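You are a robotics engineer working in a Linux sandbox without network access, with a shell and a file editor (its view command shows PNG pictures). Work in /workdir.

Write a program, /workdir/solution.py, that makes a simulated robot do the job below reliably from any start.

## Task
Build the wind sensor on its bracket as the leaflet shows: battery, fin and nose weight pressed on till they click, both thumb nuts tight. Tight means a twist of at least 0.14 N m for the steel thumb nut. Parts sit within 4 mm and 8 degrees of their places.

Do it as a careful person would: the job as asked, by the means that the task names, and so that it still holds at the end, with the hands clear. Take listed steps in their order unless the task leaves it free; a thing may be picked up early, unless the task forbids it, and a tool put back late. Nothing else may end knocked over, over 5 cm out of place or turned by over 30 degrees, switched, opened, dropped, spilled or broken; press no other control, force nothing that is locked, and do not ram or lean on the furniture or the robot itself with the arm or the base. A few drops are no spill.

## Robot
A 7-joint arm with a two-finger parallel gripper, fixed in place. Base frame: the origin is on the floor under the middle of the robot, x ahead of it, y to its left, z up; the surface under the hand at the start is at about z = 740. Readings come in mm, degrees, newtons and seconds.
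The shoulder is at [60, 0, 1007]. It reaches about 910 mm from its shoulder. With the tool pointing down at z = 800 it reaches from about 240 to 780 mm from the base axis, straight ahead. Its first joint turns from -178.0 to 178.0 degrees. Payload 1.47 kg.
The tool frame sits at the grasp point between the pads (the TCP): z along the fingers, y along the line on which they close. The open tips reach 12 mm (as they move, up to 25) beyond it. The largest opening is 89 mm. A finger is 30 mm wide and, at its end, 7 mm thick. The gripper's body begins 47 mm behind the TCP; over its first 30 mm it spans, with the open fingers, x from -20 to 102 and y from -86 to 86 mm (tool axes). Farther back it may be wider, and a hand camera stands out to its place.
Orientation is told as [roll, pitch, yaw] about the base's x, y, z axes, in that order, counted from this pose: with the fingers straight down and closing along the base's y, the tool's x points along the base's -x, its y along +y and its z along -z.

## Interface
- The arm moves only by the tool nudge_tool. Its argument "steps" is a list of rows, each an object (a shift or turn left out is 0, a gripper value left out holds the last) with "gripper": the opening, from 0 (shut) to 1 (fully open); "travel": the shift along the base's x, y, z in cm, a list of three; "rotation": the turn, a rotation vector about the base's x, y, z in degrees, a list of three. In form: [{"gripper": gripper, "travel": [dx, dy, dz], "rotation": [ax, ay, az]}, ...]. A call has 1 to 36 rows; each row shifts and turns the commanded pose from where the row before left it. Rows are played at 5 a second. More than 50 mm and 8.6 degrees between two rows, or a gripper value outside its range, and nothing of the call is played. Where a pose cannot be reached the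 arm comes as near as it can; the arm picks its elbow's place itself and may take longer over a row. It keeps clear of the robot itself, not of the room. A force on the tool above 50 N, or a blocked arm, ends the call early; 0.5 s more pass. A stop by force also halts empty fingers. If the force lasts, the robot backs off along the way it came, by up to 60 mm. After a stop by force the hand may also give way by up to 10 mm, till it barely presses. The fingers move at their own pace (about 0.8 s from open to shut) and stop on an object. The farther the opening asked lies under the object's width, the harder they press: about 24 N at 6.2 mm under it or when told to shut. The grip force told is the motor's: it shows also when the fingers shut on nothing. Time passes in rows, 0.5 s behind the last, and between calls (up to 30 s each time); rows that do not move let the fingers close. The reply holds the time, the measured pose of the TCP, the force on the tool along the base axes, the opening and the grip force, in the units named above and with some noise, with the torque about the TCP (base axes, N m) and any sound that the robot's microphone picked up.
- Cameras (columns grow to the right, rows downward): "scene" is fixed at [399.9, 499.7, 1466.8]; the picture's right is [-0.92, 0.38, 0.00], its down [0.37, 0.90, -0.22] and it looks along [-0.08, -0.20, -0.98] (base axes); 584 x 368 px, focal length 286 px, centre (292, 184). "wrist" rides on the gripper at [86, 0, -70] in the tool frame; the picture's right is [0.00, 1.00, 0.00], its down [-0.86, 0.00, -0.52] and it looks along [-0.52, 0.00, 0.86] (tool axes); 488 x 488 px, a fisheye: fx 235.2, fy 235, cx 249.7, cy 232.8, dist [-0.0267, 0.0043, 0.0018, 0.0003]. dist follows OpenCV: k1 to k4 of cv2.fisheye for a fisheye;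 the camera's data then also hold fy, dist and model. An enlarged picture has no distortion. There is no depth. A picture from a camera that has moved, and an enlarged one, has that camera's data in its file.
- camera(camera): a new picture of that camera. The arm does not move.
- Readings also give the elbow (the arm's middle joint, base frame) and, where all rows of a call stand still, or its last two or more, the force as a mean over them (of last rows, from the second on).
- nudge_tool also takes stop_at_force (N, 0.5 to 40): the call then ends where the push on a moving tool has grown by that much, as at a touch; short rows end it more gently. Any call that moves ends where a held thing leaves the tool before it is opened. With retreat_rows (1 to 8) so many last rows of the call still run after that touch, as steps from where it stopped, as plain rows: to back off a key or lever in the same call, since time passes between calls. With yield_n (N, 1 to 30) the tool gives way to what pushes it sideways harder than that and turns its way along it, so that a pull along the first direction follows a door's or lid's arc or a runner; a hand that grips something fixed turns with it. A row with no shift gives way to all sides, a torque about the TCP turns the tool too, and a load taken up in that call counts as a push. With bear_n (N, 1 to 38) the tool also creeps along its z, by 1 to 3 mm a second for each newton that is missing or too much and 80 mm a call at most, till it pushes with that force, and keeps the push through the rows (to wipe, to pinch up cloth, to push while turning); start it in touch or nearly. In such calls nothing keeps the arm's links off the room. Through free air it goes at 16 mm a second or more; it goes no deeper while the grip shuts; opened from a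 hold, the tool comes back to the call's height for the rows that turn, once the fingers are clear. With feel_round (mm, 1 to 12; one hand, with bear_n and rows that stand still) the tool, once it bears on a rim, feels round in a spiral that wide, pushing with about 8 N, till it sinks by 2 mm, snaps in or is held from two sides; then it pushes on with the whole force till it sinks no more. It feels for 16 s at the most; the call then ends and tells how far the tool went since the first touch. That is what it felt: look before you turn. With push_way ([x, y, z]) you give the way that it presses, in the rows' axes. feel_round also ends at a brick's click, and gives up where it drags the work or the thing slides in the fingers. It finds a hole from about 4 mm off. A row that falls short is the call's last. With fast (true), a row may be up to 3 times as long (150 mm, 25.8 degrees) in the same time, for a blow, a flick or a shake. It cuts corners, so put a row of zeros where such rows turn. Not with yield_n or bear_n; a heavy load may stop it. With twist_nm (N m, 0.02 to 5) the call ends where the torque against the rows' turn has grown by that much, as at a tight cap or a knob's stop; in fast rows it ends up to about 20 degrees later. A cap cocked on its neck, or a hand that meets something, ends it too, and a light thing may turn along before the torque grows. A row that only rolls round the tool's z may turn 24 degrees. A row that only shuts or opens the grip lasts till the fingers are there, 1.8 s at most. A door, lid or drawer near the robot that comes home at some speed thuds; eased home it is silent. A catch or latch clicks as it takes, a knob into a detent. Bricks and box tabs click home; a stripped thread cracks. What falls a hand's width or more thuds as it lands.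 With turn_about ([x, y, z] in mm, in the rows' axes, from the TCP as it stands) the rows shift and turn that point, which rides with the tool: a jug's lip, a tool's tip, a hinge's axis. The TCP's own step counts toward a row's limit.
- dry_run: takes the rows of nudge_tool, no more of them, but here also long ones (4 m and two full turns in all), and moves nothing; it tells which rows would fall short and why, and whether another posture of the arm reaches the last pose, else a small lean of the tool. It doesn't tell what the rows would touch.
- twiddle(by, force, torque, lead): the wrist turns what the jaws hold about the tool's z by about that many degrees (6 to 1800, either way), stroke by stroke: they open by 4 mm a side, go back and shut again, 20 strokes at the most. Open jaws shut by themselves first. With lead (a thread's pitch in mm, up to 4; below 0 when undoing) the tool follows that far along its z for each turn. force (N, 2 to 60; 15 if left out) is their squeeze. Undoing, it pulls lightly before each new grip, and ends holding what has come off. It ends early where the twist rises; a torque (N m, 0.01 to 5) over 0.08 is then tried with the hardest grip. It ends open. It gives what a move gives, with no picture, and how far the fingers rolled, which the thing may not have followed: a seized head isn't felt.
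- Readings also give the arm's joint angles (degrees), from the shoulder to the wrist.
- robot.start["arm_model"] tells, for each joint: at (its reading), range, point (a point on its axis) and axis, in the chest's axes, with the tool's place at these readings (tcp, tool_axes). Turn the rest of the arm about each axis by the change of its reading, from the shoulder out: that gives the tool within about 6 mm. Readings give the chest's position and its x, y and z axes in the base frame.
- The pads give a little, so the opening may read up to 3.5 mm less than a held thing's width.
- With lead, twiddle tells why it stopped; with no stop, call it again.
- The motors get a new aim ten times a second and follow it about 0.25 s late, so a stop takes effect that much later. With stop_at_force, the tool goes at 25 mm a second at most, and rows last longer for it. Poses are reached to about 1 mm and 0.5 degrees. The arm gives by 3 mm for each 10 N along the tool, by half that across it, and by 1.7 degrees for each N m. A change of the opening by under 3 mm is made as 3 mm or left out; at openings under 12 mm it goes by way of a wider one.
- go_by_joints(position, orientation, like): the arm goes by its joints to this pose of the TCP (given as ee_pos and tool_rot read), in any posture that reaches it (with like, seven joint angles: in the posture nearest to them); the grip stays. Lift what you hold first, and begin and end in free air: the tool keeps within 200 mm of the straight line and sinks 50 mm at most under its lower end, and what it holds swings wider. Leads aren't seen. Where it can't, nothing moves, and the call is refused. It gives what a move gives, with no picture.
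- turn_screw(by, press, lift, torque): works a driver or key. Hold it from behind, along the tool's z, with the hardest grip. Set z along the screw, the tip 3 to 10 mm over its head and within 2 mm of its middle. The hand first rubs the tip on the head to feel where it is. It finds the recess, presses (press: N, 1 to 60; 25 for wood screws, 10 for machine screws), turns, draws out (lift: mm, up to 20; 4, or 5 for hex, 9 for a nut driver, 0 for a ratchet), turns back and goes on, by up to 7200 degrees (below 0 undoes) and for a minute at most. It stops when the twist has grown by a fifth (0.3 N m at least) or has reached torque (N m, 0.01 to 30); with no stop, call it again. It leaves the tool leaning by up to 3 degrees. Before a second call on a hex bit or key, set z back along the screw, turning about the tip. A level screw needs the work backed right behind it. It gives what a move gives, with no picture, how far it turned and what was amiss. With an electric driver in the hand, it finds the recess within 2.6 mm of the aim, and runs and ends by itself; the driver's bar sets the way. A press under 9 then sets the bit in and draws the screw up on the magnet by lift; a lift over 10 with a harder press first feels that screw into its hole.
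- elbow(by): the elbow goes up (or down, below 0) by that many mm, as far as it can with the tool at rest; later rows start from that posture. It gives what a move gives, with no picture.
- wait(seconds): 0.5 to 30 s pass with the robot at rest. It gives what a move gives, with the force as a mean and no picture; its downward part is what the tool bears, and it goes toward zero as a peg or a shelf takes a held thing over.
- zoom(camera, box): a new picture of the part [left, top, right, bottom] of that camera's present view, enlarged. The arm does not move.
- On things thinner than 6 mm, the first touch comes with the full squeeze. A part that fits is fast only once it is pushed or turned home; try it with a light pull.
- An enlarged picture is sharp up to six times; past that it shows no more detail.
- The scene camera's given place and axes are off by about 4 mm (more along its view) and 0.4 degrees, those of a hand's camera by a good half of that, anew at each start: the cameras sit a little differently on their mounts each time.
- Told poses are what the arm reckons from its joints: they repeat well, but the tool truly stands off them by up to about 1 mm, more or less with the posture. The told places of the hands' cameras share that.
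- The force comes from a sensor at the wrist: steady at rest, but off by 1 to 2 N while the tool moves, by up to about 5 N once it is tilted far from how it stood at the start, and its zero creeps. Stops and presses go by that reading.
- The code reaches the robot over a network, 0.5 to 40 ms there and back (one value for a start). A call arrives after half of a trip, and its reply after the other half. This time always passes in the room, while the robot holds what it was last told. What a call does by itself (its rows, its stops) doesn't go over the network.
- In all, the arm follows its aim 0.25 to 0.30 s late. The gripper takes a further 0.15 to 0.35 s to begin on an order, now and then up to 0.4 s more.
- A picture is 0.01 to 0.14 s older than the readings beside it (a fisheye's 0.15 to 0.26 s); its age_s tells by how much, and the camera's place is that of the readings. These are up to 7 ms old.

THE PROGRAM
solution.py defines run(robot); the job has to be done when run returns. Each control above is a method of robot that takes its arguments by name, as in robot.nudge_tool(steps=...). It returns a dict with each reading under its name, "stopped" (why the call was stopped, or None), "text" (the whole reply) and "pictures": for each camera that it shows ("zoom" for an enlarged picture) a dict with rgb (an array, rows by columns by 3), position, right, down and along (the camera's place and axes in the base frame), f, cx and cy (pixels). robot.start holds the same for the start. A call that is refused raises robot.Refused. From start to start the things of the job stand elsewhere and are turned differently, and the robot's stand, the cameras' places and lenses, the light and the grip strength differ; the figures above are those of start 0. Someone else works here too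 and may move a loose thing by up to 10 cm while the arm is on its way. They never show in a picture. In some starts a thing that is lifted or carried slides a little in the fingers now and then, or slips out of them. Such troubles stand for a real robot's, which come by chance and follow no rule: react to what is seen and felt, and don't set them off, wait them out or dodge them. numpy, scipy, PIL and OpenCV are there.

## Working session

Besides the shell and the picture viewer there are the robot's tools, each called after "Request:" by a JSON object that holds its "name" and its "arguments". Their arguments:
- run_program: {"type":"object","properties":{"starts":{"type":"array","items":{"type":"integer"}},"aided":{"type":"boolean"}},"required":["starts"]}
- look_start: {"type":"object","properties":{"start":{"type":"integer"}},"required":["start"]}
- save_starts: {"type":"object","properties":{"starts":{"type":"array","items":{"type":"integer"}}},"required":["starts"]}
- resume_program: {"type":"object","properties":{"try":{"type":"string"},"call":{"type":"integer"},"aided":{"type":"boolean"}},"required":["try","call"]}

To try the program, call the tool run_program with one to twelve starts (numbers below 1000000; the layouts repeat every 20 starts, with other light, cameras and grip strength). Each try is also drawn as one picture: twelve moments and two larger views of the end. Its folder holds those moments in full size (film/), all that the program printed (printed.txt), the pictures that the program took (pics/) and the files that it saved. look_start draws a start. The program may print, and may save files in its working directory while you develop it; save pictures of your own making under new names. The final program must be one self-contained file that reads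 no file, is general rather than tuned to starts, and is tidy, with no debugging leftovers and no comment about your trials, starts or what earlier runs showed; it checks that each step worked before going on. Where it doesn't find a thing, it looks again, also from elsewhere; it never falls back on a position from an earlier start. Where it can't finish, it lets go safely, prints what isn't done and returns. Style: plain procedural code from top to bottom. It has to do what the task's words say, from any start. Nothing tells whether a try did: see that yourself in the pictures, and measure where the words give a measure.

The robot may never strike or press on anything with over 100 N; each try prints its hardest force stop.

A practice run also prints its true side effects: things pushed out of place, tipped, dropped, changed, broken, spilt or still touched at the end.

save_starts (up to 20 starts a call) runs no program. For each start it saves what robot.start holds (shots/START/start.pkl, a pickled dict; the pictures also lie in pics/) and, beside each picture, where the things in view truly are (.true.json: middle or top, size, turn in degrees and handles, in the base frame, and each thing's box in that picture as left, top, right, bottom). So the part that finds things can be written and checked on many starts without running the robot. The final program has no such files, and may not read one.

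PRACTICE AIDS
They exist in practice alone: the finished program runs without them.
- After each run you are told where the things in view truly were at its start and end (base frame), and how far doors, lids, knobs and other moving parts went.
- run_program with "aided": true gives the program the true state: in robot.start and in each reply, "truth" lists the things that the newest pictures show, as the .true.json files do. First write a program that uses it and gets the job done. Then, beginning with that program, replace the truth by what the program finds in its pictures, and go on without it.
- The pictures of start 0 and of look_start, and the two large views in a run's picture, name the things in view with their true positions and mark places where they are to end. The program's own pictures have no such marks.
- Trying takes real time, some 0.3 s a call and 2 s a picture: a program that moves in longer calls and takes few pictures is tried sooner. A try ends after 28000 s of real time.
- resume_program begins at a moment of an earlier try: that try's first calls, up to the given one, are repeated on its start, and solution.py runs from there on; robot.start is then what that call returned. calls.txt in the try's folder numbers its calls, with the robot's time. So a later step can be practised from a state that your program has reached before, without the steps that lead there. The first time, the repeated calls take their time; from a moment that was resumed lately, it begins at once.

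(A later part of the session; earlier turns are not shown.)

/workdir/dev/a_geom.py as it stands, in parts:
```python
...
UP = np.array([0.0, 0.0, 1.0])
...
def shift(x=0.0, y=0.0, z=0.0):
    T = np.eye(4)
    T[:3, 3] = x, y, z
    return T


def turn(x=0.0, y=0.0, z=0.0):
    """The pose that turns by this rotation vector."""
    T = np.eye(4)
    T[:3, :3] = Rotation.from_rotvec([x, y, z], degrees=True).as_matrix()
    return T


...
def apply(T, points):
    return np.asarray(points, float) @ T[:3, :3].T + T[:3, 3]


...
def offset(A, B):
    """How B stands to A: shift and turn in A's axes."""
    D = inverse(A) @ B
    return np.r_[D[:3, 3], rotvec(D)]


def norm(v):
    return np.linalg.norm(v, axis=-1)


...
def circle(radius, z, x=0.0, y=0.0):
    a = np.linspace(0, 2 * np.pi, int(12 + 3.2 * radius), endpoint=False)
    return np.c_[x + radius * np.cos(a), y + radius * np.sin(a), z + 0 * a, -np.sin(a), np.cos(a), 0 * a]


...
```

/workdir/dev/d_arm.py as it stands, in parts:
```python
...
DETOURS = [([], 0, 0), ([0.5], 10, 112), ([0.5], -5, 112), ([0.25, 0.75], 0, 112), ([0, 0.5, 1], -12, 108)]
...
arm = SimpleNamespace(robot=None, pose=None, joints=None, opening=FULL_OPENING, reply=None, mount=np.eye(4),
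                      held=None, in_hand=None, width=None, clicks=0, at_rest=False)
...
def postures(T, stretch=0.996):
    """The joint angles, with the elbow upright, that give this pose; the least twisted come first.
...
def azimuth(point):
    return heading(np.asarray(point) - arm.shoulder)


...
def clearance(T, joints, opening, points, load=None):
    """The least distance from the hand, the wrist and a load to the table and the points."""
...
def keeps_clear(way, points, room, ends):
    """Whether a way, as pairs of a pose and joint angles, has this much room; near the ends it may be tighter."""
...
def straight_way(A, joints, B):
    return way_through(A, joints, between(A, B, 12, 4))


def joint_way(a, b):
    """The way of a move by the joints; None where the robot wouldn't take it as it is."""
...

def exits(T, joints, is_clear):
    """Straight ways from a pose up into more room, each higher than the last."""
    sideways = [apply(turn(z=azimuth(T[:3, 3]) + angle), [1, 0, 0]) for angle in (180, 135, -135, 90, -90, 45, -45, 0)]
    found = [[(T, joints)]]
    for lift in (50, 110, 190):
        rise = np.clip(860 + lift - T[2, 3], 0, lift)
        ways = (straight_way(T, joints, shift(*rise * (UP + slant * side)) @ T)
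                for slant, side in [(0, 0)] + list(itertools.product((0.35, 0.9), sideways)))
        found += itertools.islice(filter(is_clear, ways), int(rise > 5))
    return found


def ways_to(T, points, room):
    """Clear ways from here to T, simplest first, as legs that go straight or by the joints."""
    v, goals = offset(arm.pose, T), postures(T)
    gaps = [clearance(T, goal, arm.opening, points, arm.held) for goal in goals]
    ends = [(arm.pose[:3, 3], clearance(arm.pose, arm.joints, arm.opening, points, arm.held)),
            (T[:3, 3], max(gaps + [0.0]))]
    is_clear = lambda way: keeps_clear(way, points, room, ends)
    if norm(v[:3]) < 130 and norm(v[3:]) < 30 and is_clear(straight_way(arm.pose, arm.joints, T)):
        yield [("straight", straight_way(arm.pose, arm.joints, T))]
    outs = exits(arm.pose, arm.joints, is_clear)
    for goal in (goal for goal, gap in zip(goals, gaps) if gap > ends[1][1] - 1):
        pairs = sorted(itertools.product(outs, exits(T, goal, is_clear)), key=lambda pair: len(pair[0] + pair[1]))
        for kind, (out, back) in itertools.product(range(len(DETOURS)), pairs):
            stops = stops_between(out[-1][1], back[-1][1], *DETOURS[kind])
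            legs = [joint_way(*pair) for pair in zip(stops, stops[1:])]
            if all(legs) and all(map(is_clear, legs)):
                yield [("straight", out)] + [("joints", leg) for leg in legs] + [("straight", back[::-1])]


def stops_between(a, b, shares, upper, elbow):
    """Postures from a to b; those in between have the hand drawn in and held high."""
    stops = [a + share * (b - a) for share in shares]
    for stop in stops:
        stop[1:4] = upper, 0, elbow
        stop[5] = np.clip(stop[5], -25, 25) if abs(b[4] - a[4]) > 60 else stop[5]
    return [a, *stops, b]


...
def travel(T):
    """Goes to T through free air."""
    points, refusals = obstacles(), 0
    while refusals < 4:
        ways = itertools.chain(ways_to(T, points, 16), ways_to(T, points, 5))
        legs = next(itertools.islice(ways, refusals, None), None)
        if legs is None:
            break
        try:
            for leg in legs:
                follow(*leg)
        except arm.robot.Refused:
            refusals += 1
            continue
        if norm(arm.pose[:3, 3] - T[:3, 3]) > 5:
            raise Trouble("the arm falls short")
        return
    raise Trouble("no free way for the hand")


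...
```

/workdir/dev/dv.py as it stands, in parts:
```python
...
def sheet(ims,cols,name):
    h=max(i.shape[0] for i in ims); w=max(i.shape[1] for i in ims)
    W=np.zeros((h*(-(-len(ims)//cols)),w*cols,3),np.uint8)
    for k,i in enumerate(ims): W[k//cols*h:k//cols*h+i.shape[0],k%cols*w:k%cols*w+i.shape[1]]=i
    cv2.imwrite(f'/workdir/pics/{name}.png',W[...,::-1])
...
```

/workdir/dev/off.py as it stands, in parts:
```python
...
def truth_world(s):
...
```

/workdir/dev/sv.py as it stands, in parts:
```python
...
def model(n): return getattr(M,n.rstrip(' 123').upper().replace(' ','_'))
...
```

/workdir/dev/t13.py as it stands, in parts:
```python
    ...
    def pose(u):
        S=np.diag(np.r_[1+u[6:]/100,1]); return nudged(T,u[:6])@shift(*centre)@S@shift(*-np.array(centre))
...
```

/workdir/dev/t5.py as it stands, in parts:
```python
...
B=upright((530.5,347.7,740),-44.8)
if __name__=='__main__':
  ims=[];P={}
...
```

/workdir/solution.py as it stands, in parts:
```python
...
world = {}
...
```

```bash
cd /workdir/dev; cat h_job.py dbg.py fake.py off.py
```

```text
from g_plan import *
# ---------------------------------------------------------------- the job

def post(x, z):
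    return [(x - 20, 0, z), (x + 20, 0, z), (x, 20, z), (x, -20, z), (x, 0, z + 51)]


def step(kind, base, seat, entry, rests_at, focus=None):
    """One part's place on its base. It starts to go in at entry mm over its seat, and sinks to rests_at unforced.

    focus holds the points of the base to look at before it goes in.
    """
    return SimpleNamespace(kind=kind, base=base, seat=seat, entry=entry, rests_at=rests_at, focus=focus, name=None)


HOLDER, LOW_POST, TALL_POST = [(x, y, 43 + 12 * (x * y > 0)) for x in (-24, 24) for y in (-17, 17)], post(-120, 56), post(120, 90)
STEPS = [step("battery", "bracket", shift(z=42), 14, 9, HOLDER),
         step("bearing", "bracket", shift(-120, 0, 46), 60, 0, LOW_POST),
         step("bearing", "bracket", shift(120, 0, 80), 60, 0, TALL_POST),
         step("hub", "bracket", shift(-120, 0, 68), 38, 0, LOW_POST),
         *[step("cup", "hub", socket, 11, 0, HUB.skin) for socket in SOCKETS],
         step("vane", "bracket", shift(120, 0, 102), 38, 0, TALL_POST),
         step("nut", "bracket", shift(-120, 0, 97), 9, 6, LOW_POST),
         step("nut", "bracket", shift(120, 0, 131), 9, 6, TALL_POST),
         step("nose", "vane", shift(-51, 0, 12), 12, 3, [(-70, -15, 0), (-70, 15, 24), (10, 15, 0), (10, -15, 28)]),
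         step("fin", "vane", shift(111.8, 0, 15.5), 12, 5, [(85, -12, 0), (85, 12, 16), (135, 12, 0), (135, -12, 16)])]
PARTS = ["battery", "bearing 1", "bearing 2", "hub", "cup 1", "cup 2", "cup 3", "vane", "nut 1", "nut 2", "nose", "fin"]
THINGS = PARTS + ["cup stand", "fin stand"]
HANDY = 14.0


def locate_bracket():
    """Finds the bracket and the leaflet behind it, and learns from the bracket how the camera sits."""
    start = azimuth(arm.pose[:3, 3])
    if not (find(["bracket"], 0.6 * start) or find(["bracket"], -0.6 * start)):
        raise Trouble("the bracket isn't to be seen")
    bracket, found = world["bracket"], []
    bracket.pose = upright((*bracket.pose[:2, 3], TABLE), yaw_of(bracket.pose))
    for by in (0, -25, 25, -50, 50):
        chart = wide_look(overlook(azimuth(apply(bracket.pose, [0, 300, 0])) + by, 540, 370, 35))
        found += [leaflet_pose(chart)] if chart else []
        if found and found[-1][0] > 0.35:
            break
    score, pose = max(found, key=lambda pair: pair[0], default=(0, None))
    say('leaflet', score)  # DBG
    if score > 0.1:
        world["leaflet"] = SimpleNamespace(model=LEAFLET, pose=pose, base=None)
    middle, views = apply(bracket.pose, [0, 0, 70]), []
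    for side in (180, 100, 260, 20):
        stances = (looking_at(middle, azimuth(middle) + side, 230, lean, azimuth(middle)) for lean in (0, 15, 30))
        for T in itertools.islice(filter(postures, stances), 1):
            travel(T)
            views += [snap(apply(bracket.pose, focus), 7) for focus in (HOLDER, LOW_POST, TALL_POST)]
    arm.mount, bracket.pose = calibrate(BRACKET, bracket.pose, views)
    say('mount', offset(np.eye(4), arm.mount), bracket.pose[:3, 3], yaw_of(bracket.pose))  # DBG
    if fit(BRACKET, bracket.pose, views, STANDING, 1)[1] < CLEARLY_SEEN:
        arm.mount = np.eye(4)
        world.clear()
        raise Trouble("what was taken for the bracket doesn't look like it from near by")


def loose(kind=None):
    return [name for name in PARTS if name in world and not world[name].base and kind in (None, kind_of(name))]


def look_again(name):
    """Forgets where a part was and looks for it."""
    bearing = azimuth(world.pop(name).pose[:3, 3])
    if not find([name], bearing):
        raise Trouble(f"the {name} isn't to be seen")


def pick(plan):
    item, grip = world[plan.name], plan.grip
    hover(plan.name, grip)
    before = item.pose
    if not measure_on_table(plan.name):
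        look_again(plan.name)
    if norm(apply(item.pose, item.model.skin) - apply(before, item.model.skin)).max() > 8 or world[plan.name] is not item:
        raise Trouble(f"the {plan.name} wasn't where it had been seen")
    take_hold(plan.name, grip)
    arm.held, arm.in_hand = plan.name, inverse(grip.shut) @ inverse(inverse(grip.tool) @ inverse(item.pose) @ arm.pose)
    if plan.out.any() and feel_to(shift(*plan.out + 2 * UP) @ arm.aim, 8, 4) > 3:
        let_go()
        raise Trouble(f"the {plan.name} is caught")
    go_straight(shift(z=20) @ arm.aim, 7)
    measure_in_hand()


def reachable(places):
    """The place, of these, to which the held part can be brought most easily."""
    points = obstacles()
    costs = [stance(place @ inverse(arm.in_hand), arm.opening + 10, points)[0] for place in places]
    if min(costs, default=np.inf) == np.inf:
        raise Trouble(f"the {arm.held} sits too awkwardly in the hand")
    return places[int(np.argmin(costs))]


def set_down(place):
    name = arm.held
    travel(shift(z=15) @ place @ inverse(arm.in_hand))
    measure_in_hand()
    go_straight(shift(z=8) @ place @ inverse(arm.in_hand))
    feel_to(shift(z=-3) @ place @ inverse(arm.in_hand), 3, 1.5)
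    let_go()
    world[name].pose = place
    if not measure_on_table(name):
        look_again(name)


def move_aside(name):
    """Sets a part down where it is easier to take; if it is hemmed in, a neighbour instead."""
    gap = lambda other: norm(world[other].pose[:3, 3] - world[name].pose[:3, 3])
    for other in sorted((other for other in loose() if gap(other) < 150 and other != "fin"), key=gap):
        places = spare_places(other)
        plan = (best_grip(other, places, grips_for(kind_of(other)), HANDY)
                or best_grip(other, places, grips_for(kind_of(other), True)))
        if plan:
            say('aside', other, plan.cost, plan.grip.cost, plan.out, plan.place[:3, 3])  # DBG
            pick(plan)
            return set_down(plan.place)
    raise Trouble(f"there is no way to take the {name}")


def is_in_the_way(name):
    """Whether a part would be hard to get at once the steps before its own are done."""
    stand_ins, last = {}, max(i for i, each in enumerate(STEPS) if each.kind == kind_of(name))
    poses = {"bracket": world["bracket"].pose}
    for i, each in enumerate(STEPS[:last]):
        poses[each.kind] = poses[each.base] @ each.seat
        stand_ins[i] = SimpleNamespace(model=ROTOR if each.kind == "hub" and kind_of(name) == "cup" else KINDS[each.kind][0], pose=poses[each.kind])
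    item = world[name]
    if cdist(apply(item.pose, item.model.skin[::9])[:, :2], apply(poses["bracket"], SENSOR.skin)[:, :2]).min() > 80:
        return False
    world.update(stand_ins)
    plan = best_grip(name, [item.pose], grips_for(kind_of(name)), HANDY)
    for key in stand_ins:
        del world[key]
    return plan is None


def make_room():
    """Draws out the parts that the sensor would come to overhang."""
    for name in loose():
        if name != "fin" and kind_of(name) not in ("battery", "bearing") and is_in_the_way(name):
            move_aside(name)


def spin_model(rotor, by):
    """Turns the hub or the vane, with what is fitted to it, in the mind alone."""
    for item in [item for item in world.values() if item.base == rotor] + [world[rotor]]:
        item.pose, = pivoted(item.pose, shift(*world[rotor].pose[:3, 3]), "z", [by])


def measure_base(base, view):
    """Measures the bracket, or the hub or the vane with what is fitted to it."""
    item, before = world[base], world[base].pose
    if base == "bracket":
        return measure(base, view, (2, 2, 0.5, 0, 0, 0), reach=4)
    guesses = pivoted(before, shift(*before[:3, 3]), "z", np.arange(-30, 30.1, 1 if base == "vane" else 3))
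    seen_there = measure(base, view, (1.5, 1.5, 1, 1, 1, 3), guesses, 1.25)
    for rider in world.values():
        if rider.base == base:
            rider.pose = item.pose @ inverse(before) @ rider.pose
    return seen_there


def swing(rotor, by):
    """Turns the hub or the vane on its post."""
    cups = [name for name, item in world.items() if item.base == "hub"]
    if rotor == "vane":
        holds = [("vane", pinch((x, 0, 2), yaw, lean, 11.6)) for x in (45, 70) for yaw in (0, 180) for lean in range(-30, 31, 10)]
    else:
        holds = [(cup, pinch((12, 0, 3), yaw, lean, 11.2)) for cup in cups for yaw in (0, 180) for lean in (0, -10, 10)]
    axis, best = shift(*world[rotor].pose[:3, 3]), (np.inf,)
    angles = np.linspace(0, by, int(abs(by) / 6) + 2)[1:]
    for name, grip in holds or [("hub", grip) for grip in grips_for("hub")[:72]]:
        T = world[name].pose @ grip.tool
        cost, joints = stance(T, grip.opening, obstacles(name))
        way = way_through(T, joints, pivoted(T, axis, "z", angles)) if cost + grip.cost < best[0] else None
        if way_is_clear(way, grip.opening, obstacles(rotor, *(n for n in world if world[n].base == rotor))):
            best = min(best, (cost + grip.cost + twistedness(way[-1][1]), name, grip), key=lambda entry: entry[0])
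    if best[0] == np.inf:
        if abs(by) < 30:
            raise Trouble(f"there is no way to turn the {rotor}")
        swing(rotor, by / 2)
        return swing(rotor, by / 2)
    _, name, grip = best
    say('swing', rotor, by, name, best[0])  # DBG
    hover(name, grip)
    measure_base(rotor, picture_of(rotor))
    take_hold(name, grip)
    if name in cups:
        bear_down(6, 5)
    stopped = play(pivoted(arm.aim, axis, "z", angles))["stopped"]
    spin_model(rotor, 0 if stopped else by)
    let_go()
    if not measure_base(rotor, picture_of(rotor)) or stopped:
        raise Trouble(f"the {rotor} didn't turn as it should")


def square_up(rotor):
    """Turns the hub or the vane to stand as the leaflet draws it."""
    for _ in range(3):
        by = wrap(yaw_of(world["bracket"].pose) - yaw_of(world[rotor].pose), world[rotor].model.symmetry)
        if abs(by) > 3:
            swing(rotor, by)


def plan_step(todo):
    """The cheapest plan for a step: which part, which grip, and how far its base is turned first."""
    turns = {"hub": range(-165, 181, 15), "vane": range(-90, 91, 30)}.get(todo.base, [0])
    toll = {"hub": 1.0, "vane": 6.0}.get(todo.base, 0.0)
    best, limit = None, np.inf if todo.kind == "fin" else HANDY + toll
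    for fine in (False, True) if todo.kind == "fin" else (False,):
        grips = [grip for grip in grips_for(todo.kind, fine) if todo.kind != "nut" or grip.cost == 0]
        for by, name in itertools.product(sorted(turns, key=abs), loose(todo.kind)):
            extra = (toll + abs(by) / 150) * (by != 0)
            spin_model(todo.base, by) if by else None
            plan = best_grip(name, spun(world[todo.base].pose @ todo.seat, world[name].model.symmetry), grips, limit - extra)
            if plan:
                plan.by, plan.spin = by, inverse(world[todo.base].pose @ todo.seat) @ plan.place
                best, limit = plan, plan.cost + extra
            spin_model(todo.base, -by) if by else None
    return best


def lower_into(todo, spin):
    """Brings the held part over its seat and lowers it until it rests there."""
    seat = lambda: world[todo.base].pose @ todo.seat @ spin
    over = lambda height: seat() @ shift(z=height) @ inverse(arm.in_hand)
    height = lambda: offset(seat(), arm.pose @ arm.in_hand)[2]
    for _ in range(3):
        travel(over(todo.entry + 14))
        measure_in_hand()
        if not measure_base(todo.base, snap(apply(world[todo.base].pose, todo.focus), 6)):
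            raise Trouble(f"the {todo.base} isn't seen where it should be")
        if clearance(over(0), arm.joints, arm.opening, obstacles()) < -0.5:
            raise Trouble(f"the {arm.held} sits too awkwardly in the hand")
        go_straight(over(todo.entry + 4), 8)
        measure_in_hand()
        go_straight(over(todo.entry + 2.5))
        feel_to(over(todo.entry - 6), 3, 1)
        if height() < todo.entry - 5:
            feel_to(over(todo.rests_at - 2), 4, 2.5)
        say('felt', offset(seat(), arm.pose @ arm.in_hand), arm.reply['wrist_force'])  # DBG
        for _ in range(3):
            if height() > todo.rests_at + 1.2:
                bear_down(4, 4, yield_n=1)
                say('borne', offset(seat(), arm.pose @ arm.in_hand), arm.reply['wrist_force'])  # DBG
        if height() < todo.rests_at + 1.7:
            return
        go_straight(shift(*seat()[:3, 2] * (todo.entry + 6 - height())) @ arm.aim, 6)
    raise Trouble(f"the {arm.held} doesn't go in")


def press_till_click(clicks):
    for force in (12, 19, 25, 30):
        if arm.clicks == clicks:
            bear_down(force)
    return arm.clicks > clicks


def take_again(name):
    """Takes hold of a part that is in its place, as squarely as can be."""
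    grips = [grip for grip in grips_for(kind_of(name)) if grip.cost < 8 and (kind_of(name) != "nut" or grip.cost == 0)]
    points = obstacles(name)
    cost, grip = min(((grip.cost + stance(world[name].pose @ grip.tool, grip.opening, points)[0], grip) for grip in grips),
                     key=lambda pair: pair[0])
    if cost == np.inf:
        raise Trouble(f"there is no way to take hold of the {name} again")
    hover(name, grip)
    measure(name, picture_of(name), LOOSE)
    take_hold(name, grip)


def screw_down(todo):
    """Turns the nut in the fingers till the twist rises; tells whether it did."""
    for _ in range(6):
        reply = note(arm.robot.twiddle(by=1800, force=15, torque=0.22, lead=1.0))
        arm.aim = arm.pose
        say('twiddle', reply['stopped'], reply.get('fingers rolled'), arm.pose[2, 3] - TABLE)  # DBG
        if "torque" in str(reply["stopped"]):
            return True
    return False


def sits_right(todo, name, slack):
    """Looks whether a part that has been let go is in its seat."""
    item = world[name]
    if todo.base != "bracket":
        measure_base(todo.base, snap(apply(world[todo.base].pose, todo.focus), 20))
    seat = world[todo.base].pose @ todo.seat
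    seen_there = measure(name, picture_of(name), LOOSE)
    off = offset(seat, item.pose)
    say('sits', name, off, lean_of(inverse(seat) @ item.pose))  # DBG
    return seen_there and norm(off[:2]) < 3.5 and off[2] < slack and lean_of(inverse(seat) @ item.pose) < 7.5


def fit_part(todo):
    """Does one step of the leaflet, or what is left of it."""
    if todo.name is None:
        for _ in range(3):
            if plan := plan_step(todo):
                break
            move_aside(loose(todo.kind)[0])
        else:
            raise Trouble(f"there is no way to bring the {todo.kind} to its place")
        say('plan', plan.name, plan.cost, plan.grip.cost, plan.by, plan.out)  # DBG
        if plan.by:
            swing(todo.base, plan.by)
        pick(plan)
        todo.clicks = arm.clicks
        lower_into(todo, plan.spin)
        carry_along()
        todo.name, arm.held, world[plan.name].base = plan.name, None, todo.base
        if todo.kind == "fin" and plan.grip.cost > 8:
            let_go()
    name, item, done = todo.name, world[todo.name], True
    if todo.kind in ("battery", "nose", "fin", "nut"):
        if arm.width is None:
            take_again(name)
        done = screw_down(todo) if todo.kind == "nut" else press_till_click(todo.clicks)
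    if arm.width is not None:
        let_go()
    seat = world[todo.base].pose @ todo.seat
    item.pose = min(spun(seat, item.model.symmetry), key=lambda T: norm(offset(T, item.pose)[3:]))
    if not (sits_right(todo, name, 3.0) and done):
        raise Trouble(f"the {name} doesn't sit right")


def free_the_hand():
    """After a mishap: sets down what is held, or looks for it if it is gone."""
    name = arm.held
    if name:
        try:
            measure_in_hand()
        except Trouble:
            let_go()
            return look_again(name)
        set_down(reachable(spare_places(name)))
    elif arm.width is not None:
        let_go()


def persist(action, *arguments):
    """Tries an action several times, putting things right in between."""
    for tries_left in range(4, -1, -1):
        try:
            free_the_hand()
            return action(*arguments)
        except Trouble as trouble:
            print(f"{action.__name__}: {trouble}")
            say('TROUBLE', trouble)  # DBG
            if not tries_left:
                raise


def find_parts():
    if not find(THINGS, azimuth(world["bracket"].pose[:3, 3])) and any(name not in world for name in PARTS):
        raise Trouble("not to be seen: " + ", ".join(name for name in PARTS if name not in world))


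def run(robot):
    learn_arm(robot)
    arm.robot = Logged(robot)  # DBG
    persist(locate_bracket)
    persist(find_parts)
    checkpoint('s')  # DBG
    persist(make_room)
    build()


def build(first=0):
    for i, todo in enumerate(STEPS):
        if i < first: continue
        checkpoint(str(i))  # DBG
        if todo.kind == "vane":
            persist(square_up, "hub")
        persist(fit_part, todo)
    checkpoint('e')  # DBG
    persist(square_up, "vane")
    travel(overlook(azimuth(world["bracket"].pose[:3, 3])))
import pickle, time, os
VIEWS=[]; CALLS=[0]
def keep_view(view,reply,cam='zoom'):
    p=dict(reply["pictures"][cam]); p['rgb']=cv2.imencode('.png',np.asarray(p['rgb'],np.uint8))[1]; VIEWS.append(dict(pic=p,tool=arm.pose.copy(),opening=arm.opening,joints=arm.joints.copy(),mount=arm.mount.copy(),held=arm.held,in_hand=arm.in_hand,truth=reply.get('truth'),world={k:v.pose.copy() for k,v in world.items()}))
    view.n=len(VIEWS)-1
    pickle.dump(VIEWS[-1],open('view%03d.pkl'%view.n,'wb')); VIEWS[-1]=None
np.set_printoptions(suppress=True,precision=2,linewidth=170)
class Logged:
    def __init__(s,r): s.r=r; s.start=r.start; s.Refused=r.Refused; s.f=open('log.txt','w'); s.t0=time.time()
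    def __getattr__(s,k):
        def call(**a):
            rep=getattr(s.r,k)(**a); CALLS[0]+=1
            short={x:((len(y),np.round(np.sum([r.get('travel',[0,0,0]) for r in y],0)*10,2).tolist(),np.round(np.sum([r.get('rotation',[0,0,0]) for r in y],0),2).tolist()) if x=='steps' else np.round(y,2).tolist() if not isinstance(y,str) else y) for x,y in a.items()}
            extra={x:y for x,y in rep.items() if x not in ('pictures','truth','text','time_s','ee_pos','tool_rot','wrist_force','moment','width','grasp_force','joint angles','elbow','chest position','chest axes') and y is not None and x[:6] not in('joints','stoppe') and 'times' not in x}; extra.update({'stopped':rep['stopped'][:70]} if rep.get('stopped') else {})
            words=[l for l in rep['text'].split('\n') if l.split(':')[0] not in rep and k!='zoom']
            print(CALLS[0],k,short,'t',rep.get('time_s'),'real %d'%(time.time()-s.t0),*([len(VIEWS)] if k=='zoom' else [rep.get(x) for x in ('ee_pos','tool_rot','wrist_force','moment','width','grasp_force','joint angles')]),extra,' | '.join(words),file=s.f,flush=True)
            return rep
        return call
def say(*a):
    print('#',*a,file=arm.robot.f,flush=True)
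def checkpoint(tag,**more):
    a={k:v for k,v in vars(arm).items() if k not in('robot','reply')}
    pickle.dump((a,world,CALLS[0],more),open(f'state_{tag}.pkl','wb')); say('checkpoint',tag)
def restore(robot,run,tag):
    import glob
    a,w,CALLS[0],more=pickle.load(open(glob.glob(f'/workdir/runs/{run}*/state_{tag}.pkl')[0],'rb'))
    learn_arm(SimpleNamespace(start=pickle.load(open('/workdir/shots/0/start.pkl','rb')))); vars(arm).update(a); world.update(w)
    for n,i in world.items(): i.model=globals()[n.rstrip(' 123').upper().replace(' ','_')]
    arm.robot=Logged(robot); note(robot.start); arm.aim=a.get('aim',arm.pose); return more
def from_truth(t):
    c,y=np.array(t['centre']),t['yaw']; foot=[c[0],c[1],t['foot_top_z'][0]]; n=t['name']
    if n=='wind cup': return 'cup',CUP,upright(c,y)@turn(y=-10.5)@turn(x=-90)@shift(-33,-5.5,-7)
    if n=='vane arm': return 'vane',VANE,upright(foot,y)@shift(-36)
    if n=='tail fin': return 'fin',FIN,upright(foot,y)@shift(-6,0,12)
    k,m={'bearing':('bearing',BEARING),'rotor hub':('hub',HUB),'nose weight':('nose',NOSE),'sensor battery':('battery',BATTERY),'steel thumb nut':('nut',NUT),'cup stand':('cup stand',CUP_STAND),'fin stand':('fin stand',FIN_STAND),'leaflet':('leaflet',LEAFLET)}[n]
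    return k,m,upright(foot,y)
def seed0(robot):
    learn_arm(robot); arm.robot=Logged(robot); arm.mount=nudged(np.eye(4),[1.71,-0.52,1.24,0.07,-0.05,-0.31])
    world['bracket']=SimpleNamespace(model=BRACKET,pose=upright((530.5,347.7,740),-44.8)); world['leaflet']=SimpleNamespace(model=LEAFLET,pose=upright((709,602,740),-40))
    world['fin stand']=SimpleNamespace(model=FIN_STAND,pose=upright((772,163,740),-53))
    for t in robot.start['truth']:
        k,m,T=from_truth(t)
        if k in('cup','bearing','nut'): k+=' %d'%(1+sum(n[:-2]==k for n in world))
        world[k]=SimpleNamespace(model=m,pose=T)
def told(name):
    t=[t for t in arm.robot.camera(camera='scene')['truth'] if name in t['name']]
    for x in t: say('truth',x['name'],apply(inverse(world['bracket'].pose),x['centre']),'yaw',wrap(x['yaw']-yaw_of(world['bracket'].pose)),'tilt',x['tilt'],x['foot_top_z'])
"kinematic dry run of the whole job on true layouts"
from off import *
import h_job,g_plan,f_find,e_hand,d_arm,traceback
from h_job import *
LOG=[]
class Fake:
    class Refused(Exception): pass
    def __init__(s): s.T=arm.pose.copy(); s.J=arm.joints.copy(); s.w=88.8; s.t=0
    def rep(s,**k):
        a=Rotation.from_matrix((s.T@inverse(POINTING_DOWN))[:3,:3]).as_euler('xyz',degrees=True)
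        return {'joint angles':s.J,'width':s.w,'ee_pos':s.T[:3,3].copy(),'tool_rot':a,'stopped':None,'wrist_force':0,**k}
    def nudge_tool(s,steps,**o):
        for r in steps:
            s.T=s.T.copy(); s.T[:3,3]+=np.array(r['travel'])*10; s.T[:3,:3]=turn(*r['rotation'])[:3,:3]@s.T[:3,:3]
            J=min(postures(s.T,.9999),key=lambda j:abs(j-s.J).max(),default=None)
            if J is None or abs(J-s.J).max()>50: LOG.append('!jump')
            if J is not None: s.J=J
            if 'gripper' in r: s.w=max(r['gripper']*88.8,arm.width or 0)
        return s.rep(heard='snap' if o.get('bear_n',0)>15 else None)
    def go_by_joints(s,position,orientation,like):
        s.T=shift(*position); s.T[:3,:3]=Rotation.from_euler('xyz',orientation,degrees=True).as_matrix()@POINTING_DOWN[:3,:3]; s.J=np.array(like); return s.rep()
    def wait(s,seconds): return s.rep()
    def twiddle(s,**k): s.T=shift(z=-4)@s.T; return s.rep(stopped='torque')
def say(*a):
    if a[0] in('plan','aside','swing','TROUBLE'): LOG.append(' '.join(x if isinstance(x,str) else str(np.round(np.array(x,float)).astype(int)) if not isinstance(x,Exception) else str(x) for x in a).replace('plan ','').replace(' [0 0 0]',''))
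for m in (h_job,g_plan,f_find,e_hand,d_arm):
    m.say=say; m.checkpoint=lambda *a:0; m.measure=lambda *a,**k:True; m.snap=lambda *a:SimpleNamespace(tool=arm.pose); m.print=lambda *a:0
for s in eval(sys.argv[1]):
    truth_world(s); table_top.clear(); LOG.clear(); t=time.time(); p,j=arm.pose,arm.joints
    for v in sweep(s):
        c=table_map(v)
        if c: r=ndimage.distance_transform_edt(c.bare)*2>30; table_top.extend(c.grid[::10,::10][r[::10,::10]])
    arm.pose,arm.joints,arm.opening=p,j,88.8
    for i in world.values(): i.base=None
    for x in STEPS: x.name=None
    arm.held=arm.width=None; arm.robot=Fake()
    T=overlook(azimuth(world['bracket'].pose[:3,3])); arm.robot.T=T; arm.robot.J=postures(T)[0]; note(arm.robot.rep()); arm.aim=T
    try: persist(make_room); LOG.append('>>'); build()
    except Trouble as e: LOG.append('FAILED')
    print(s,'%ds'%(time.time()-t),'|'.join(LOG),flush=True)
"offline world from a checkpoint or from the truth"
import sys; sys.path.insert(0,'/workdir/dev')
from e_hand import *
import e_hand,d_arm,pickle,glob,time
np.set_printoptions(suppress=True,precision=2,linewidth=170)
def load(run,tag):
    a,w,_,more=pickle.load(open(glob.glob(f'/workdir/runs/{run}*/state_{tag}.pkl')[0],'rb'))
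    learn_arm(SimpleNamespace(start=pickle.load(open('/workdir/shots/0/start.pkl','rb')))); vars(arm).update(a); world.update(w)
    for n,i in world.items(): i.model=globals()[n.rstrip(' 123').upper().replace(' ','_')]
import dv
from dv import sheet,overlay
def sweep(s):
    f=glob.glob(f'/workdir/runs/02[67]_start{s}/sweep.pkl')[0]; out=[]
    for r in pickle.load(open(f,'rb')):
        arm.pose=r['tool']; arm.opening=r['opening']; arm.mount=np.eye(4); v=hand_view(r['pic']); v.truth=r['truth']; v.az=r['az']; out.append(v)
    return out
def truths(s):
    out=[]
    import lay
    for t in lay.truth(s)+[t for v in sweep(s) for t in v.truth]:
        if not any(o['name']==t['name'] and norm(np.array(o['centre'])-t['centre'])<5 for o in out): out.append(t)
    return out
def truth_world(s):
    "world of a layout from the truth"
    g={**globals()}; exec(open('/workdir/dev/dbg.py').read(),g); world.clear()
    learn_arm(SimpleNamespace(start=pickle.load(open(f'/workdir/shots/{s}/start.pkl','rb'))))
    B=pickle.load(open('/workdir/dev/br.pkl','rb'))[s]; y=round(yaw_of(B)/45)*45; y=-90 if y==90 else y
    p={4:(523.7,-180.7),18:None}.get(s,B[:2,3])
    if p is None: p=B[:2,3]+[0,0]
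    world['bracket']=SimpleNamespace(model=BRACKET,pose=upright((*p,740),y))
    world['leaflet']=SimpleNamespace(model=LEAFLET,pose={10:upright((671.5,275.9,740),-45)@upright((114,253,0),6),7:upright((601,206,740),-45)@upright((79,315,0),5)}.get(s,pickle.load(open('/workdir/dev/leaf.pkl','rb'))[s]))
    for t in truths(s):
        k,m,T=g['from_truth'](t)
        if k in('cup','bearing','nut'): k+=' %d'%(1+sum(n[:-2]==k for n in world))
        world[k]=SimpleNamespace(model=m,pose=T)
    world['fin stand']=SimpleNamespace(model=FIN_STAND,pose=world['fin'].pose@shift(z=-17))
```

```bash
cd /workdir/dev; mkdir -p old; mv e[0-9]*.py t[0-9]*.py old_e_hand.txt old/ 2>/dev/null; cat /tmp/f1.txt /tmp/f2.txt | cut -c1-700; cat dv.py | head -60
```

```text
1 57s aside cup 2 0 0 [241 468 747]|aside nut 2 6 3 [ 520 -290  740]|aside nose 4 4 [ 560 -189  740]|>>|battery 5 2 0|bearing 1 2 0 0|bearing 2 2 0 0|hub 0 0 0|cup 2 1 0 -45|swing hub -45 hub 0|cup 3 5 3 -165|swing hub -165 cup 2 4|aside cup 1 6 5 [320 416 747]|cup 1 2 0 -75|swing hub -75 cup 2 3|swing hub 45 cup 2 3|vane 0 0 0|nut 1 1 0 0|nut 2 0 0 0|nose 1 0 0|fin 0 0 0
2 41s >>|battery 4 0 0|bearing 1 2 0 0|bearing 2 2 0 0|hub 0 0 0|cup 1 2 0 150|swing hub 150 hub 0|cup 3 2 1 -105|swing hub -105 cup 1 3|cup 2 3 1 -120|swing hub -120 cup 1 3|swing hub -45 cup 2 3|vane 0 0 0|nut 2 1 0 0|aside nut 1 5 5 [389 373 740]|nut 1 0 0 0|nose 3 2 0|fin 0 0 0
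3 43s aside nut 2 9 2 [555  85 740]|TROUBLE no free way for the hand|aside nut 2 9 2 [555  85 740]|TROUBLE no free way for the hand|aside nut 2 9 2 [555  85 740]|TROUBLE no free way for the hand|aside nut 2 9 2 [555  85 740]|TROUBLE no free way for the hand|aside nut 2 9 2 [555  85 740]|TROUBLE no free way for the hand|FAILED
4 38s aside cup 2 5 4 [ 357 -360  747]|>>|battery 4 0 0|bearing 1 2 0 0|bearing 2 2 0 0|hub 0 0 0|cup 3 1 0 0|cup 2 2 0 -75|swing hub -75 cup 3 3|cup 1 1 0 -135|swing hub -135 cup 2 3|swing hub -30 cup 1 3|vane 0 0 0|nut 2 1 0 0|nut 1 3 0 0|nose 2 2 0|fin 1 0 0
5 68s >>|battery 4 0 0|bearing 1 2 0 0|bearing 2 6 3 0|hub 0 0 0|cup 1 1 0 0|cup 3 2 1 -120|swing hub -120 cup 1 4|cup 2 4 1 -15|swing hub -15 cup 3 3|swing hub 15 cup 3 3|vane 1 0 0 [ 30 -52   0]|nut 1 1 0 0|nut 2 0 0 0|nose 1 0 0|fin 27 18 0|TROUBLE no free way for the hand|fin 27 18 0|TROUBLE no free way for the hand|fin 27 18 0|TROUBLE no free way for the hand|fin 27 18 0|TROUBLE no free way for the hand|fin 27 18 0|TROUBLE no free way for the hand|FAILED
6 61s >>|battery 4 0 0|bearing 1 2 0 0|bearing 2 7 5 0|hub 1 0 0 [15  0  0]|cup 2 1 0 -75|swing hub -75 hub 0|cup 3 2 0 -75|swing hub -75 cup 2 3|cup 1 2 0 180|swing hub 180 cup 3 3|swing hub -30 cup 1 3|vane 0 0 0|aside nut 1 2 2 [495 162 740]|nut 1 1 0 0|aside nut 2 2 2 [ 521 -191  740]|nut 2 0 0 0|nose 1 0 0|fin 0 0 0
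7 75s aside cup 1 3 3 [504   4 747]|>>|battery 4 0 0|bearing 1 2 0 0|bearing 2 2 0 0|hub 0 0 0|cup 1 1 0 120|swing hub 120 hub 0|cup 3 2 0 -30|swing hub -30 cup 1 3|cup 2 2 0 -120|swing hub -120 cup 3 3|swing hub 30 cup 3 3|vane 0 0 0|nut 1 1 0 0|aside nut 2 6 3 [556  62 740]|nut 2 0 0 0|nose 1 0 0|fin 12 10 0
8 49s aside cup 2 10 6 [511 294 747]|aside cup 3 0 0 [560  57 747]|>>|battery 4 1 0|bearing 1 2 0 0|bearing 2 2 0 0|hub 0 0 0|cup 2 1 0 0|cup 3 2 0 -60|swing hub -60 cup 2 3|cup 1 2 0 180|swing hub 180 cup 2 4|vane 0 0 0|nut 1 1 0 0|nut 2 0 0 0|nose 5 5 0|fin 12 10 0|FAILED
10 60s aside cup 2 2 1 [590  71 747]|aside nose 1 0 [675 125 740]|>>|battery 4 0 0|bearing 1 2 0 0|bearing 2 4 2 0|hub 0 0 0|cup 2 1 0 0|cup 1 2 0 -30|swing hub -30 cup 2 3|cup 3 2 0 -120|swing hub -120 cup 1 3|swing hub 30 cup 1 3|vane 3 2 0|TROUBLE no free way for the hand|vane 2 2 0|nut 1 1 0 0|aside nose 0 0 [555  85 740]|TROUBLE there is no way to take the nut 2|TROUBLE there is no way to take the nut 2|TROUBLE there is no way to take the nut 2|TROUBLE there is no way to take the nut 2|TROUBLE there is no way to take the nut 2|FAILED
11 64s aside cup 2 0 0 [485 329 747]|aside cup 3 7 4 [382 369 747]|>>|battery 4 0 0|bearing 1 2 0 0|bearing 2 2 0 0|hub 9 8 0|cup 2 2 0 75|swing hub 75 hub 0|cup 3 2 0 -120|swing hub -120 cup 2 3|cup 1 3 0 -120|swing hub -120 cup 3 3|swing hub 45 cup 2 3|vane 0 0 0|nut 2 1 0 0|nut 1 1 0 0|nose 4 3 0|fin 5 4 0
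12 41s aside cup 3 1 1 [438 276 747]|aside nut 2 0 0 [ 460 -210  740]|>>|battery 4 0 0|bearing 1 2 0 0|bearing 2 4 2 0|hub 0 0 0|cup 1 1 0 0|cup 3 2 0 -30|swing hub -30 cup 1 3|cup 2 2 0 135|swing hub 135 cup 3 3|swing hub 15 cup 2 3|vane 4 3 0|nut 1 1 0 0|nut 2 0 0 0|nose 1 0 0|fin 4 4 0
13 68s aside nut 2 1 0 [516  62 740]|>>|battery 5 0 0|bearing 1 2 0 0|bearing 2 2 0 0|hub 0 0 0|cup 2 1 0 120|swing hub 120 hub 0|cup 1 2 0 -30|swing hub -30 cup 2 3|cup 3 2 0 -120|swing hub -120 cup 1 3|swing hub 30 cup 1 3|vane 0 0 0|nut 1 1 0 0|nut 2 0 0 0|nose 9 6 0|fin 30 25 0
14 53s aside cup 3 8 4 [214 490 747]|>>|battery 4 0 0|bearing 1 2 0 0|bearing 2 2 0 0|hub 3 3 0|cup 3 1 0 120|swing hub 120 hub 0|cup 1 2 1 -105|swing hub -105 cup 3 3|cup 2 10 5 0|swing hub -15 cup 1 3|vane 0 0 0|nut 1 1 0 0|nut 2 0 0 0|nose 2 2 0|fin 17 12 -90|swing vane -90 vane 1|swing vane 90 vane 1
15 62s aside nose 5 4 [150 492 740]|>>|battery 4 0 0|bearing 1 2 0 0|bearing 2 2 0 0|hub 0 0 0|cup 1 1 0 105|swing hub 105 hub 0|cup 2 6 1 0|cup 3 2 0 120|swing hub 120 cup 2 3|swing hub 15 cup 3 3|vane 0 0 0|nut 1 1 0 0|nut 2 0 0 0|nose 1 0 0|fin 14 10 0
16 41s aside cup 1 3 2 [ 16 534 747]|>>|battery 4 0 0|bearing 1 2 0 0|bearing 2 2 0 0|hub 0 0 0|cup 2 1 0 0|cup 1 2 0 -60|swing hub -60 cup 2 3|cup 3 2 0 -120|swing hub -120 cup 1 3|swing hub 60 cup 2 3|vane 0 0 0|nut 2 1 0 0|nut 1 2 0 0|nose 1 0 0|fin 0 0 60|swing vane 60 vane 0|swing vane -60 vane 2
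17 55s aside cup 3 2 1 [530 -25 747]|aside nose 4 2 [ 639 -154  740]|>>|battery 4 0 0|bearing 1 2 0 0|bearing 2 2 0 0|hub 0 0 0|cup 2 1 0 0|cup 3 2 0 -30|swing hub -30 cup 2 3|cup 1 2 0 150|swing hub 150 cup 3 3|vane 0 0 0|nut 2 1 0 0|aside nut 1 5 2 [555  67 740]|nut 1 0 0 0|nose 1 0 0|fin 21 17 60|swing vane 60 vane 0|!jump|!jump|!jump|swing vane -60 vane 2
18 66s >>|battery 4 0 0|bearing 1 2 0 0|aside bearing 2 5 4 [ 357 -394  740]|bearing 2 2 0 0|hub 0 0 0|cup 3 1 0 0|cup 2 2 0 -30|swing hub -30 cup 3 3|cup 1 2 0 120|swing hub 120 cup 2 3|swing hub 30 cup 1 3|vane 5 4 0 [ -8 -13   0]|nut 1 1 0 0|nut 2 0 0 0|nose 6 3 0|fin 15 12 0
import sys; sys.path.insert(0,'/workdir/dev')
from d_arm import *
import tri,glob,pickle
np.set_printoptions(suppress=True,precision=2,linewidth=170)
def views(run,mount=np.eye(4)):
    out={}
    for f in sorted(glob.glob(f'/workdir/runs/{run}*/pics/*zoom.json')):
        n=int(f.split('/')[-1][:3]); out[n]=make_view(tri.load(run,n)); out[n].n=n; out[n].pose=out[n].told@mount
    return out
def overlay(view,items,gamma=.7,up=1,others=()):
    im=(255*(view.rgb/255)**gamma).astype(np.uint8); im=cv2.resize(im,None,fx=up,fy=up,interpolation=cv2.INTER_CUBIC)
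    for m,T in items:
        e=visible_edges(m,T,view,others)
        for u in project(view,apply(T,e[:,:3])): cv2.circle(im,tuple((((u+.5)*up-.5)*16).astype(int)),14,(0,255,0),-1,cv2.LINE_AA,4)
    cv2.putText(im,str(getattr(view,'n','')),(3,14),0,.5,(255,0,255))
    return im
def ortho(view,T,xr,yr,s,gamma=.6,grid=5):
    X,Y=np.meshgrid(np.arange(*xr,1/s),np.arange(yr[1],yr[0],-1/s))
    im=sample(view.rgb,project(view,apply(T,np.stack([X,Y,0*X],-1))))
    im=(255*(im/255)**gamma).astype(np.uint8); g=im.copy()
    for x in range(int(np.ceil(xr[0]/grid))*grid,int(xr[1])+1,grid):
        u=int(round((x-xr[0])*s)); cv2.line(g,(u,0),(u,9999),(0,255,0) if x==0 else (255,255,0))
        if x%(2*grid)==0: cv2.putText(im,str(x),(u+1,10),0,.35,(255,0,255)); cv2.putText(g,str(x),(u+1,10),0,.35,(255,0,255))
    for y in range(int(np.ceil(yr[0]/grid))*grid,int(yr[1])+1,grid):
        u=int(round((yr[1]-y)*s)); cv2.line(g,(0,u),(9999,u),(0,255,0) if y==0 else (255,255,0))
        if y%(2*grid)==0: cv2.putText(im,str(y),(0,u-1),0,.35,(255,0,255)); cv2.putText(g,str(y),(0,u-1),0,.35,(255,0,255))
    return cv2.addWeighted(im,.7,g,.3,0)
def sheet(ims,cols,name):
    h=max(i.shape[0] for i in ims); w=max(i.shape[1] for i in ims)
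    W=np.zeros((h*(-(-len(ims)//cols)),w*cols,3),np.uint8)
    for k,i in enumerate(ims): W[k//cols*h:k//cols*h+i.shape[0],k%cols*w:k%cols*w+i.shape[1]]=i
    cv2.imwrite(f'/workdir/pics/{name}.png',W[...,::-1])
def per_edge(model,T,vs,width=.8):
    "offset (dx,dy,dz,grow) per edge curve"
    for k,e in enumerate(model.edges+model.rounds):
        rnd=k>=len(model.edges)
        m1=thing(model.solids,[] if rnd else [e],[e] if rnd else [])
        ms=[m for m in (edge_matches(m1,T,v,width*1.5) for v in vs) if m]
        if not ms: print(k,'unseen'); continue
        c=e.centre if rnd else e[:,:3].mean(0); ext=np.ones(3)*e.radius if rnd else np.maximum(abs(e[:,:3]-c).max(0),1e-3)
        P=[m.points.copy() for m in ms]
        def errors(u):
            o=[]
            for m,p in zip(ms,P):
                m.points=p+u[:3]+(p-c)/ext*u[3:]*(ext>.1)*(e.round_in if rnd else 1); o.append(edge_errors(m,T))
            return np.vstack(o)
        st=np.vstack([m.strength for m in ms]); v=np.zeros(6)
        for w in (width,.5,.3): v=settle(errors,st,np.ones(6),v,w)
        er=errors(v); sup=((abs(er)<.3)*(st>.1)).max(1).mean()
        print(k,'round' if rnd else 'edge','c',c,'half',ext,'shift',v[:3],'grow',v[3:],'n',len(st),'sup %.2f'%sup)
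def bundle(model,T,groups,spread,free_xy=True,widths=(1.,.6,.4,.3),names=None):
    "joint per-group pose and per-edge shift/grow"
    items=model.edges+model.rounds; ne=len(items); G=len(groups)
    v=np.zeros(6*G+6*ne); sp=np.r_[np.tile(spread,G),np.zeros(6*ne)]
    info=[]
    for k,e in enumerate(items):
        rnd=k>=len(model.edges)
        c=e.centre if rnd else (e[:,:3].max(0)+e[:,:3].min(0))/2; ext=e.round_in*e.radius if rnd else abs(e[:,:3]-c).max(0)
        circ=rnd or (abs(ext[0]-ext[1])<.1*ext[0] and norm(e[:,:2]-c[:2]).std()<.05*ext[0])
        info.append((c,ext,circ,rnd))
```

```bash
cd /workdir/dev; python3 - <<'E'
import re
s=open('d_arm.py').read()
old=s[s.index('def exits('):s.index('def stops_between(')]
new='''def exits(T, joints, is_clear):
    """Ways from a pose up into more room, each higher than the last, as legs that go straight or by the joints."""
    sideways = [apply(turn(z=azimuth(T[:3, 3]) + angle), [1, 0, 0]) for angle in (180, 135, -135, 90, -90, 45, -45, 0)]
    directions = [UP, -T[:3, 2]] + [UP + slant * side for slant in (0.35, 0.9) for side in sideways]
    found = [("straight", [(T, joints)])]
    for lift in (50, 110, 190):
        rise = np.clip(860 + lift - T[2, 3], 0, lift)
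        legs = itertools.chain(
            (("straight", straight_way(T, joints, shift(*rise * way) @ T)) for way in directions),
            (("joints", joint_way(joints, joints + rise / 12 * np.array([aside, -1 - bend / 2, 0, bend, 0, 0, 0])))
             for bend, aside in itertools.product((0, 1, 2), (0, -0.5, 0.5))))
        found += itertools.islice((leg for leg in legs if is_clear(leg[1])), int(rise > 5))
    return found


def ways_to(T, points, room):
    """Clear ways from here to T, simplest first, as lists of legs."""
    v, goals = offset(arm.pose, T), postures(T)
    gaps = [clearance(T, goal, arm.opening, points, arm.held) for goal in goals]
    ends = [(arm.pose[:3, 3], clearance(arm.pose, arm.joints, arm.opening, points, arm.held)),
            (T[:3, 3], max(gaps + [0.0]))]
    is_clear = lambda way: keeps_clear(way, points, room, ends)
    if norm(v[:3]) < 130 and norm(v[3:]) < 30 and is_clear(straight_way(arm.pose, arm.joints, T)):
        yield [("straight", straight_way(arm.pose, arm.joints, T))]
    outs = exits(arm.pose, arm.joints, is_clear)
    for goal in (goal for goal, gap in zip(goals, gaps) if gap > ends[1][1] - 1):
        pairs = sorted(itertools.product(outs, exits(T, goal, is_clear)), key=lambda pair: len(pair[0][1] + pair[1][1]))
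        for detour, (out, (kind, back)) in itertools.product(DETOURS, pairs):
            stops = stops_between(out[1][-1][1], back[-1][1], *detour)
            legs = [joint_way(*pair) for pair in zip(stops, stops[1:])]
            if all(legs) and all(map(is_clear, legs)):
                yield [out] + [("joints", leg) for leg in legs] + [(kind, back[::-1])]


'''
s=s.replace(old,new)
s=s.replace("ways = itertools.chain(ways_to(T, points, 16), ways_to(T, points, 5))","ways = (legs for room in (16, 5, 1.5) for legs in ways_to(T, points, room))")
open('d_arm.py','w').write(s)
E
export OMP_NUM_THREADS=1; (timeout 500 python3 fake.py '[3,5,9]' > /tmp/f1.txt 2>&1 &) ; timeout 500 python3 fake.py '[8,10,19]' > /tmp/f2.txt 2>&1; sleep 20; cat /tmp/f1.txt /tmp/f2.txt | sed 's/|swing hub [^|]*//g' | cut -c1-600
```

```text
3 49s aside nut 2 9 2 [555  85 740]|TROUBLE no free way for the hand|aside nut 2 9 2 [555  85 740]|TROUBLE no free way for the hand|aside nut 2 9 2 [555  85 740]|TROUBLE no free way for the hand|aside nut 2 9 2 [555  85 740]|TROUBLE no free way for the hand|aside nut 2 9 2 [555  85 740]|TROUBLE no free way for the hand|FAILED
5 48s >>|battery 4 0 0|bearing 1 2 0 0|bearing 2 6 3 0|hub 0 0 0|cup 1 1 0 0|cup 3 2 1 -120|cup 2 4 1 -15|vane 1 0 0 [ 30 -52   0]|nut 1 1 0 0|nut 2 0 0 0|nose 1 0 0|fin 27 18 0
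8 55s aside cup 2 10 6 [511 294 747]|aside cup 3 0 0 [560  57 747]|>>|battery 4 1 0|bearing 1 2 0 0|bearing 2 2 0 0|hub 0 0 0|cup 2 1 0 0|cup 3 2 0 -60|cup 1 2 0 180|vane 0 0 0|nut 1 1 0 0|nut 2 0 0 0|nose 5 5 0|fin 12 10 0
10 62s aside cup 2 2 1 [590  71 747]|aside nose 1 0 [675 125 740]|>>|battery 4 0 0|bearing 1 2 0 0|bearing 2 4 2 0|hub 0 0 0|cup 2 1 0 0|cup 1 2 0 -30|cup 3 2 0 -120|vane 3 2 0|TROUBLE no free way for the hand|vane 2 2 0|nut 1 1 0 0|aside nose 0 0 [555  85 740]|TROUBLE there is no way to take the nut 2|TROUBLE there is no way to take the nut 2|TROUBLE there is no way to take the nut 2|TROUBLE there is no way to take the nut 2|TROUBLE there is no way to take the nut 2|FAILED
19 68s aside nose 3 3 [496 242 740]|>>|battery 4 0 0|bearing 2 2 0 0|aside bearing 1 5 4 [ 338 -415  740]|bearing 1 2 0 0|hub 0 0 0|cup 3 1 0 0|cup 2 3 1 -30|cup 1 3 2 105|vane 1 0 0|nut 1 1 0 0|nut 2 0 0 0|nose 1 0 0|fin 0 0 -60|swing vane -60 vane 0|swing vane 60 vane 1
```

```bash
cd /workdir/dev; cat > top.py <<'E'
from off import *
def topview(size=520,half=330,centre=None):
    c=world['bracket'].pose[:2,3] if centre is None else centre; im=np.full((size,size,3),255,np.uint8); k=size/2/half
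    px=lambda p:(int(size/2-(p[1]-c[1])*k),int(size/2-(p[0]-c[0])*k))
    for r in (500,600,700,800): cv2.circle(im,px(arm.shoulder),int(r*k),(200,200,255))
    for n,i in world.items():
        for p in apply(i.pose,i.model.skin):
            h=int(np.clip((p[2]-740)*2,0,220)); cv2.circle(im,px(p),1,(h,120,220-h),-1)
    for n,i in world.items(): cv2.putText(im,n,px(i.pose[:3,3]),0,.4,(0,0,0))
    return im
if __name__=='__main__':
    ims=[]
    for s in eval(sys.argv[1]):
        truth_world(s); im=topview(); cv2.putText(im,str(s),(5,20),0,.7,(255,0,0)); ims.append(im)
    sheet(ims,3,'top')
E
python3 top.py '[3,10,5,9,13,14]'
```

```text
(no output)
```

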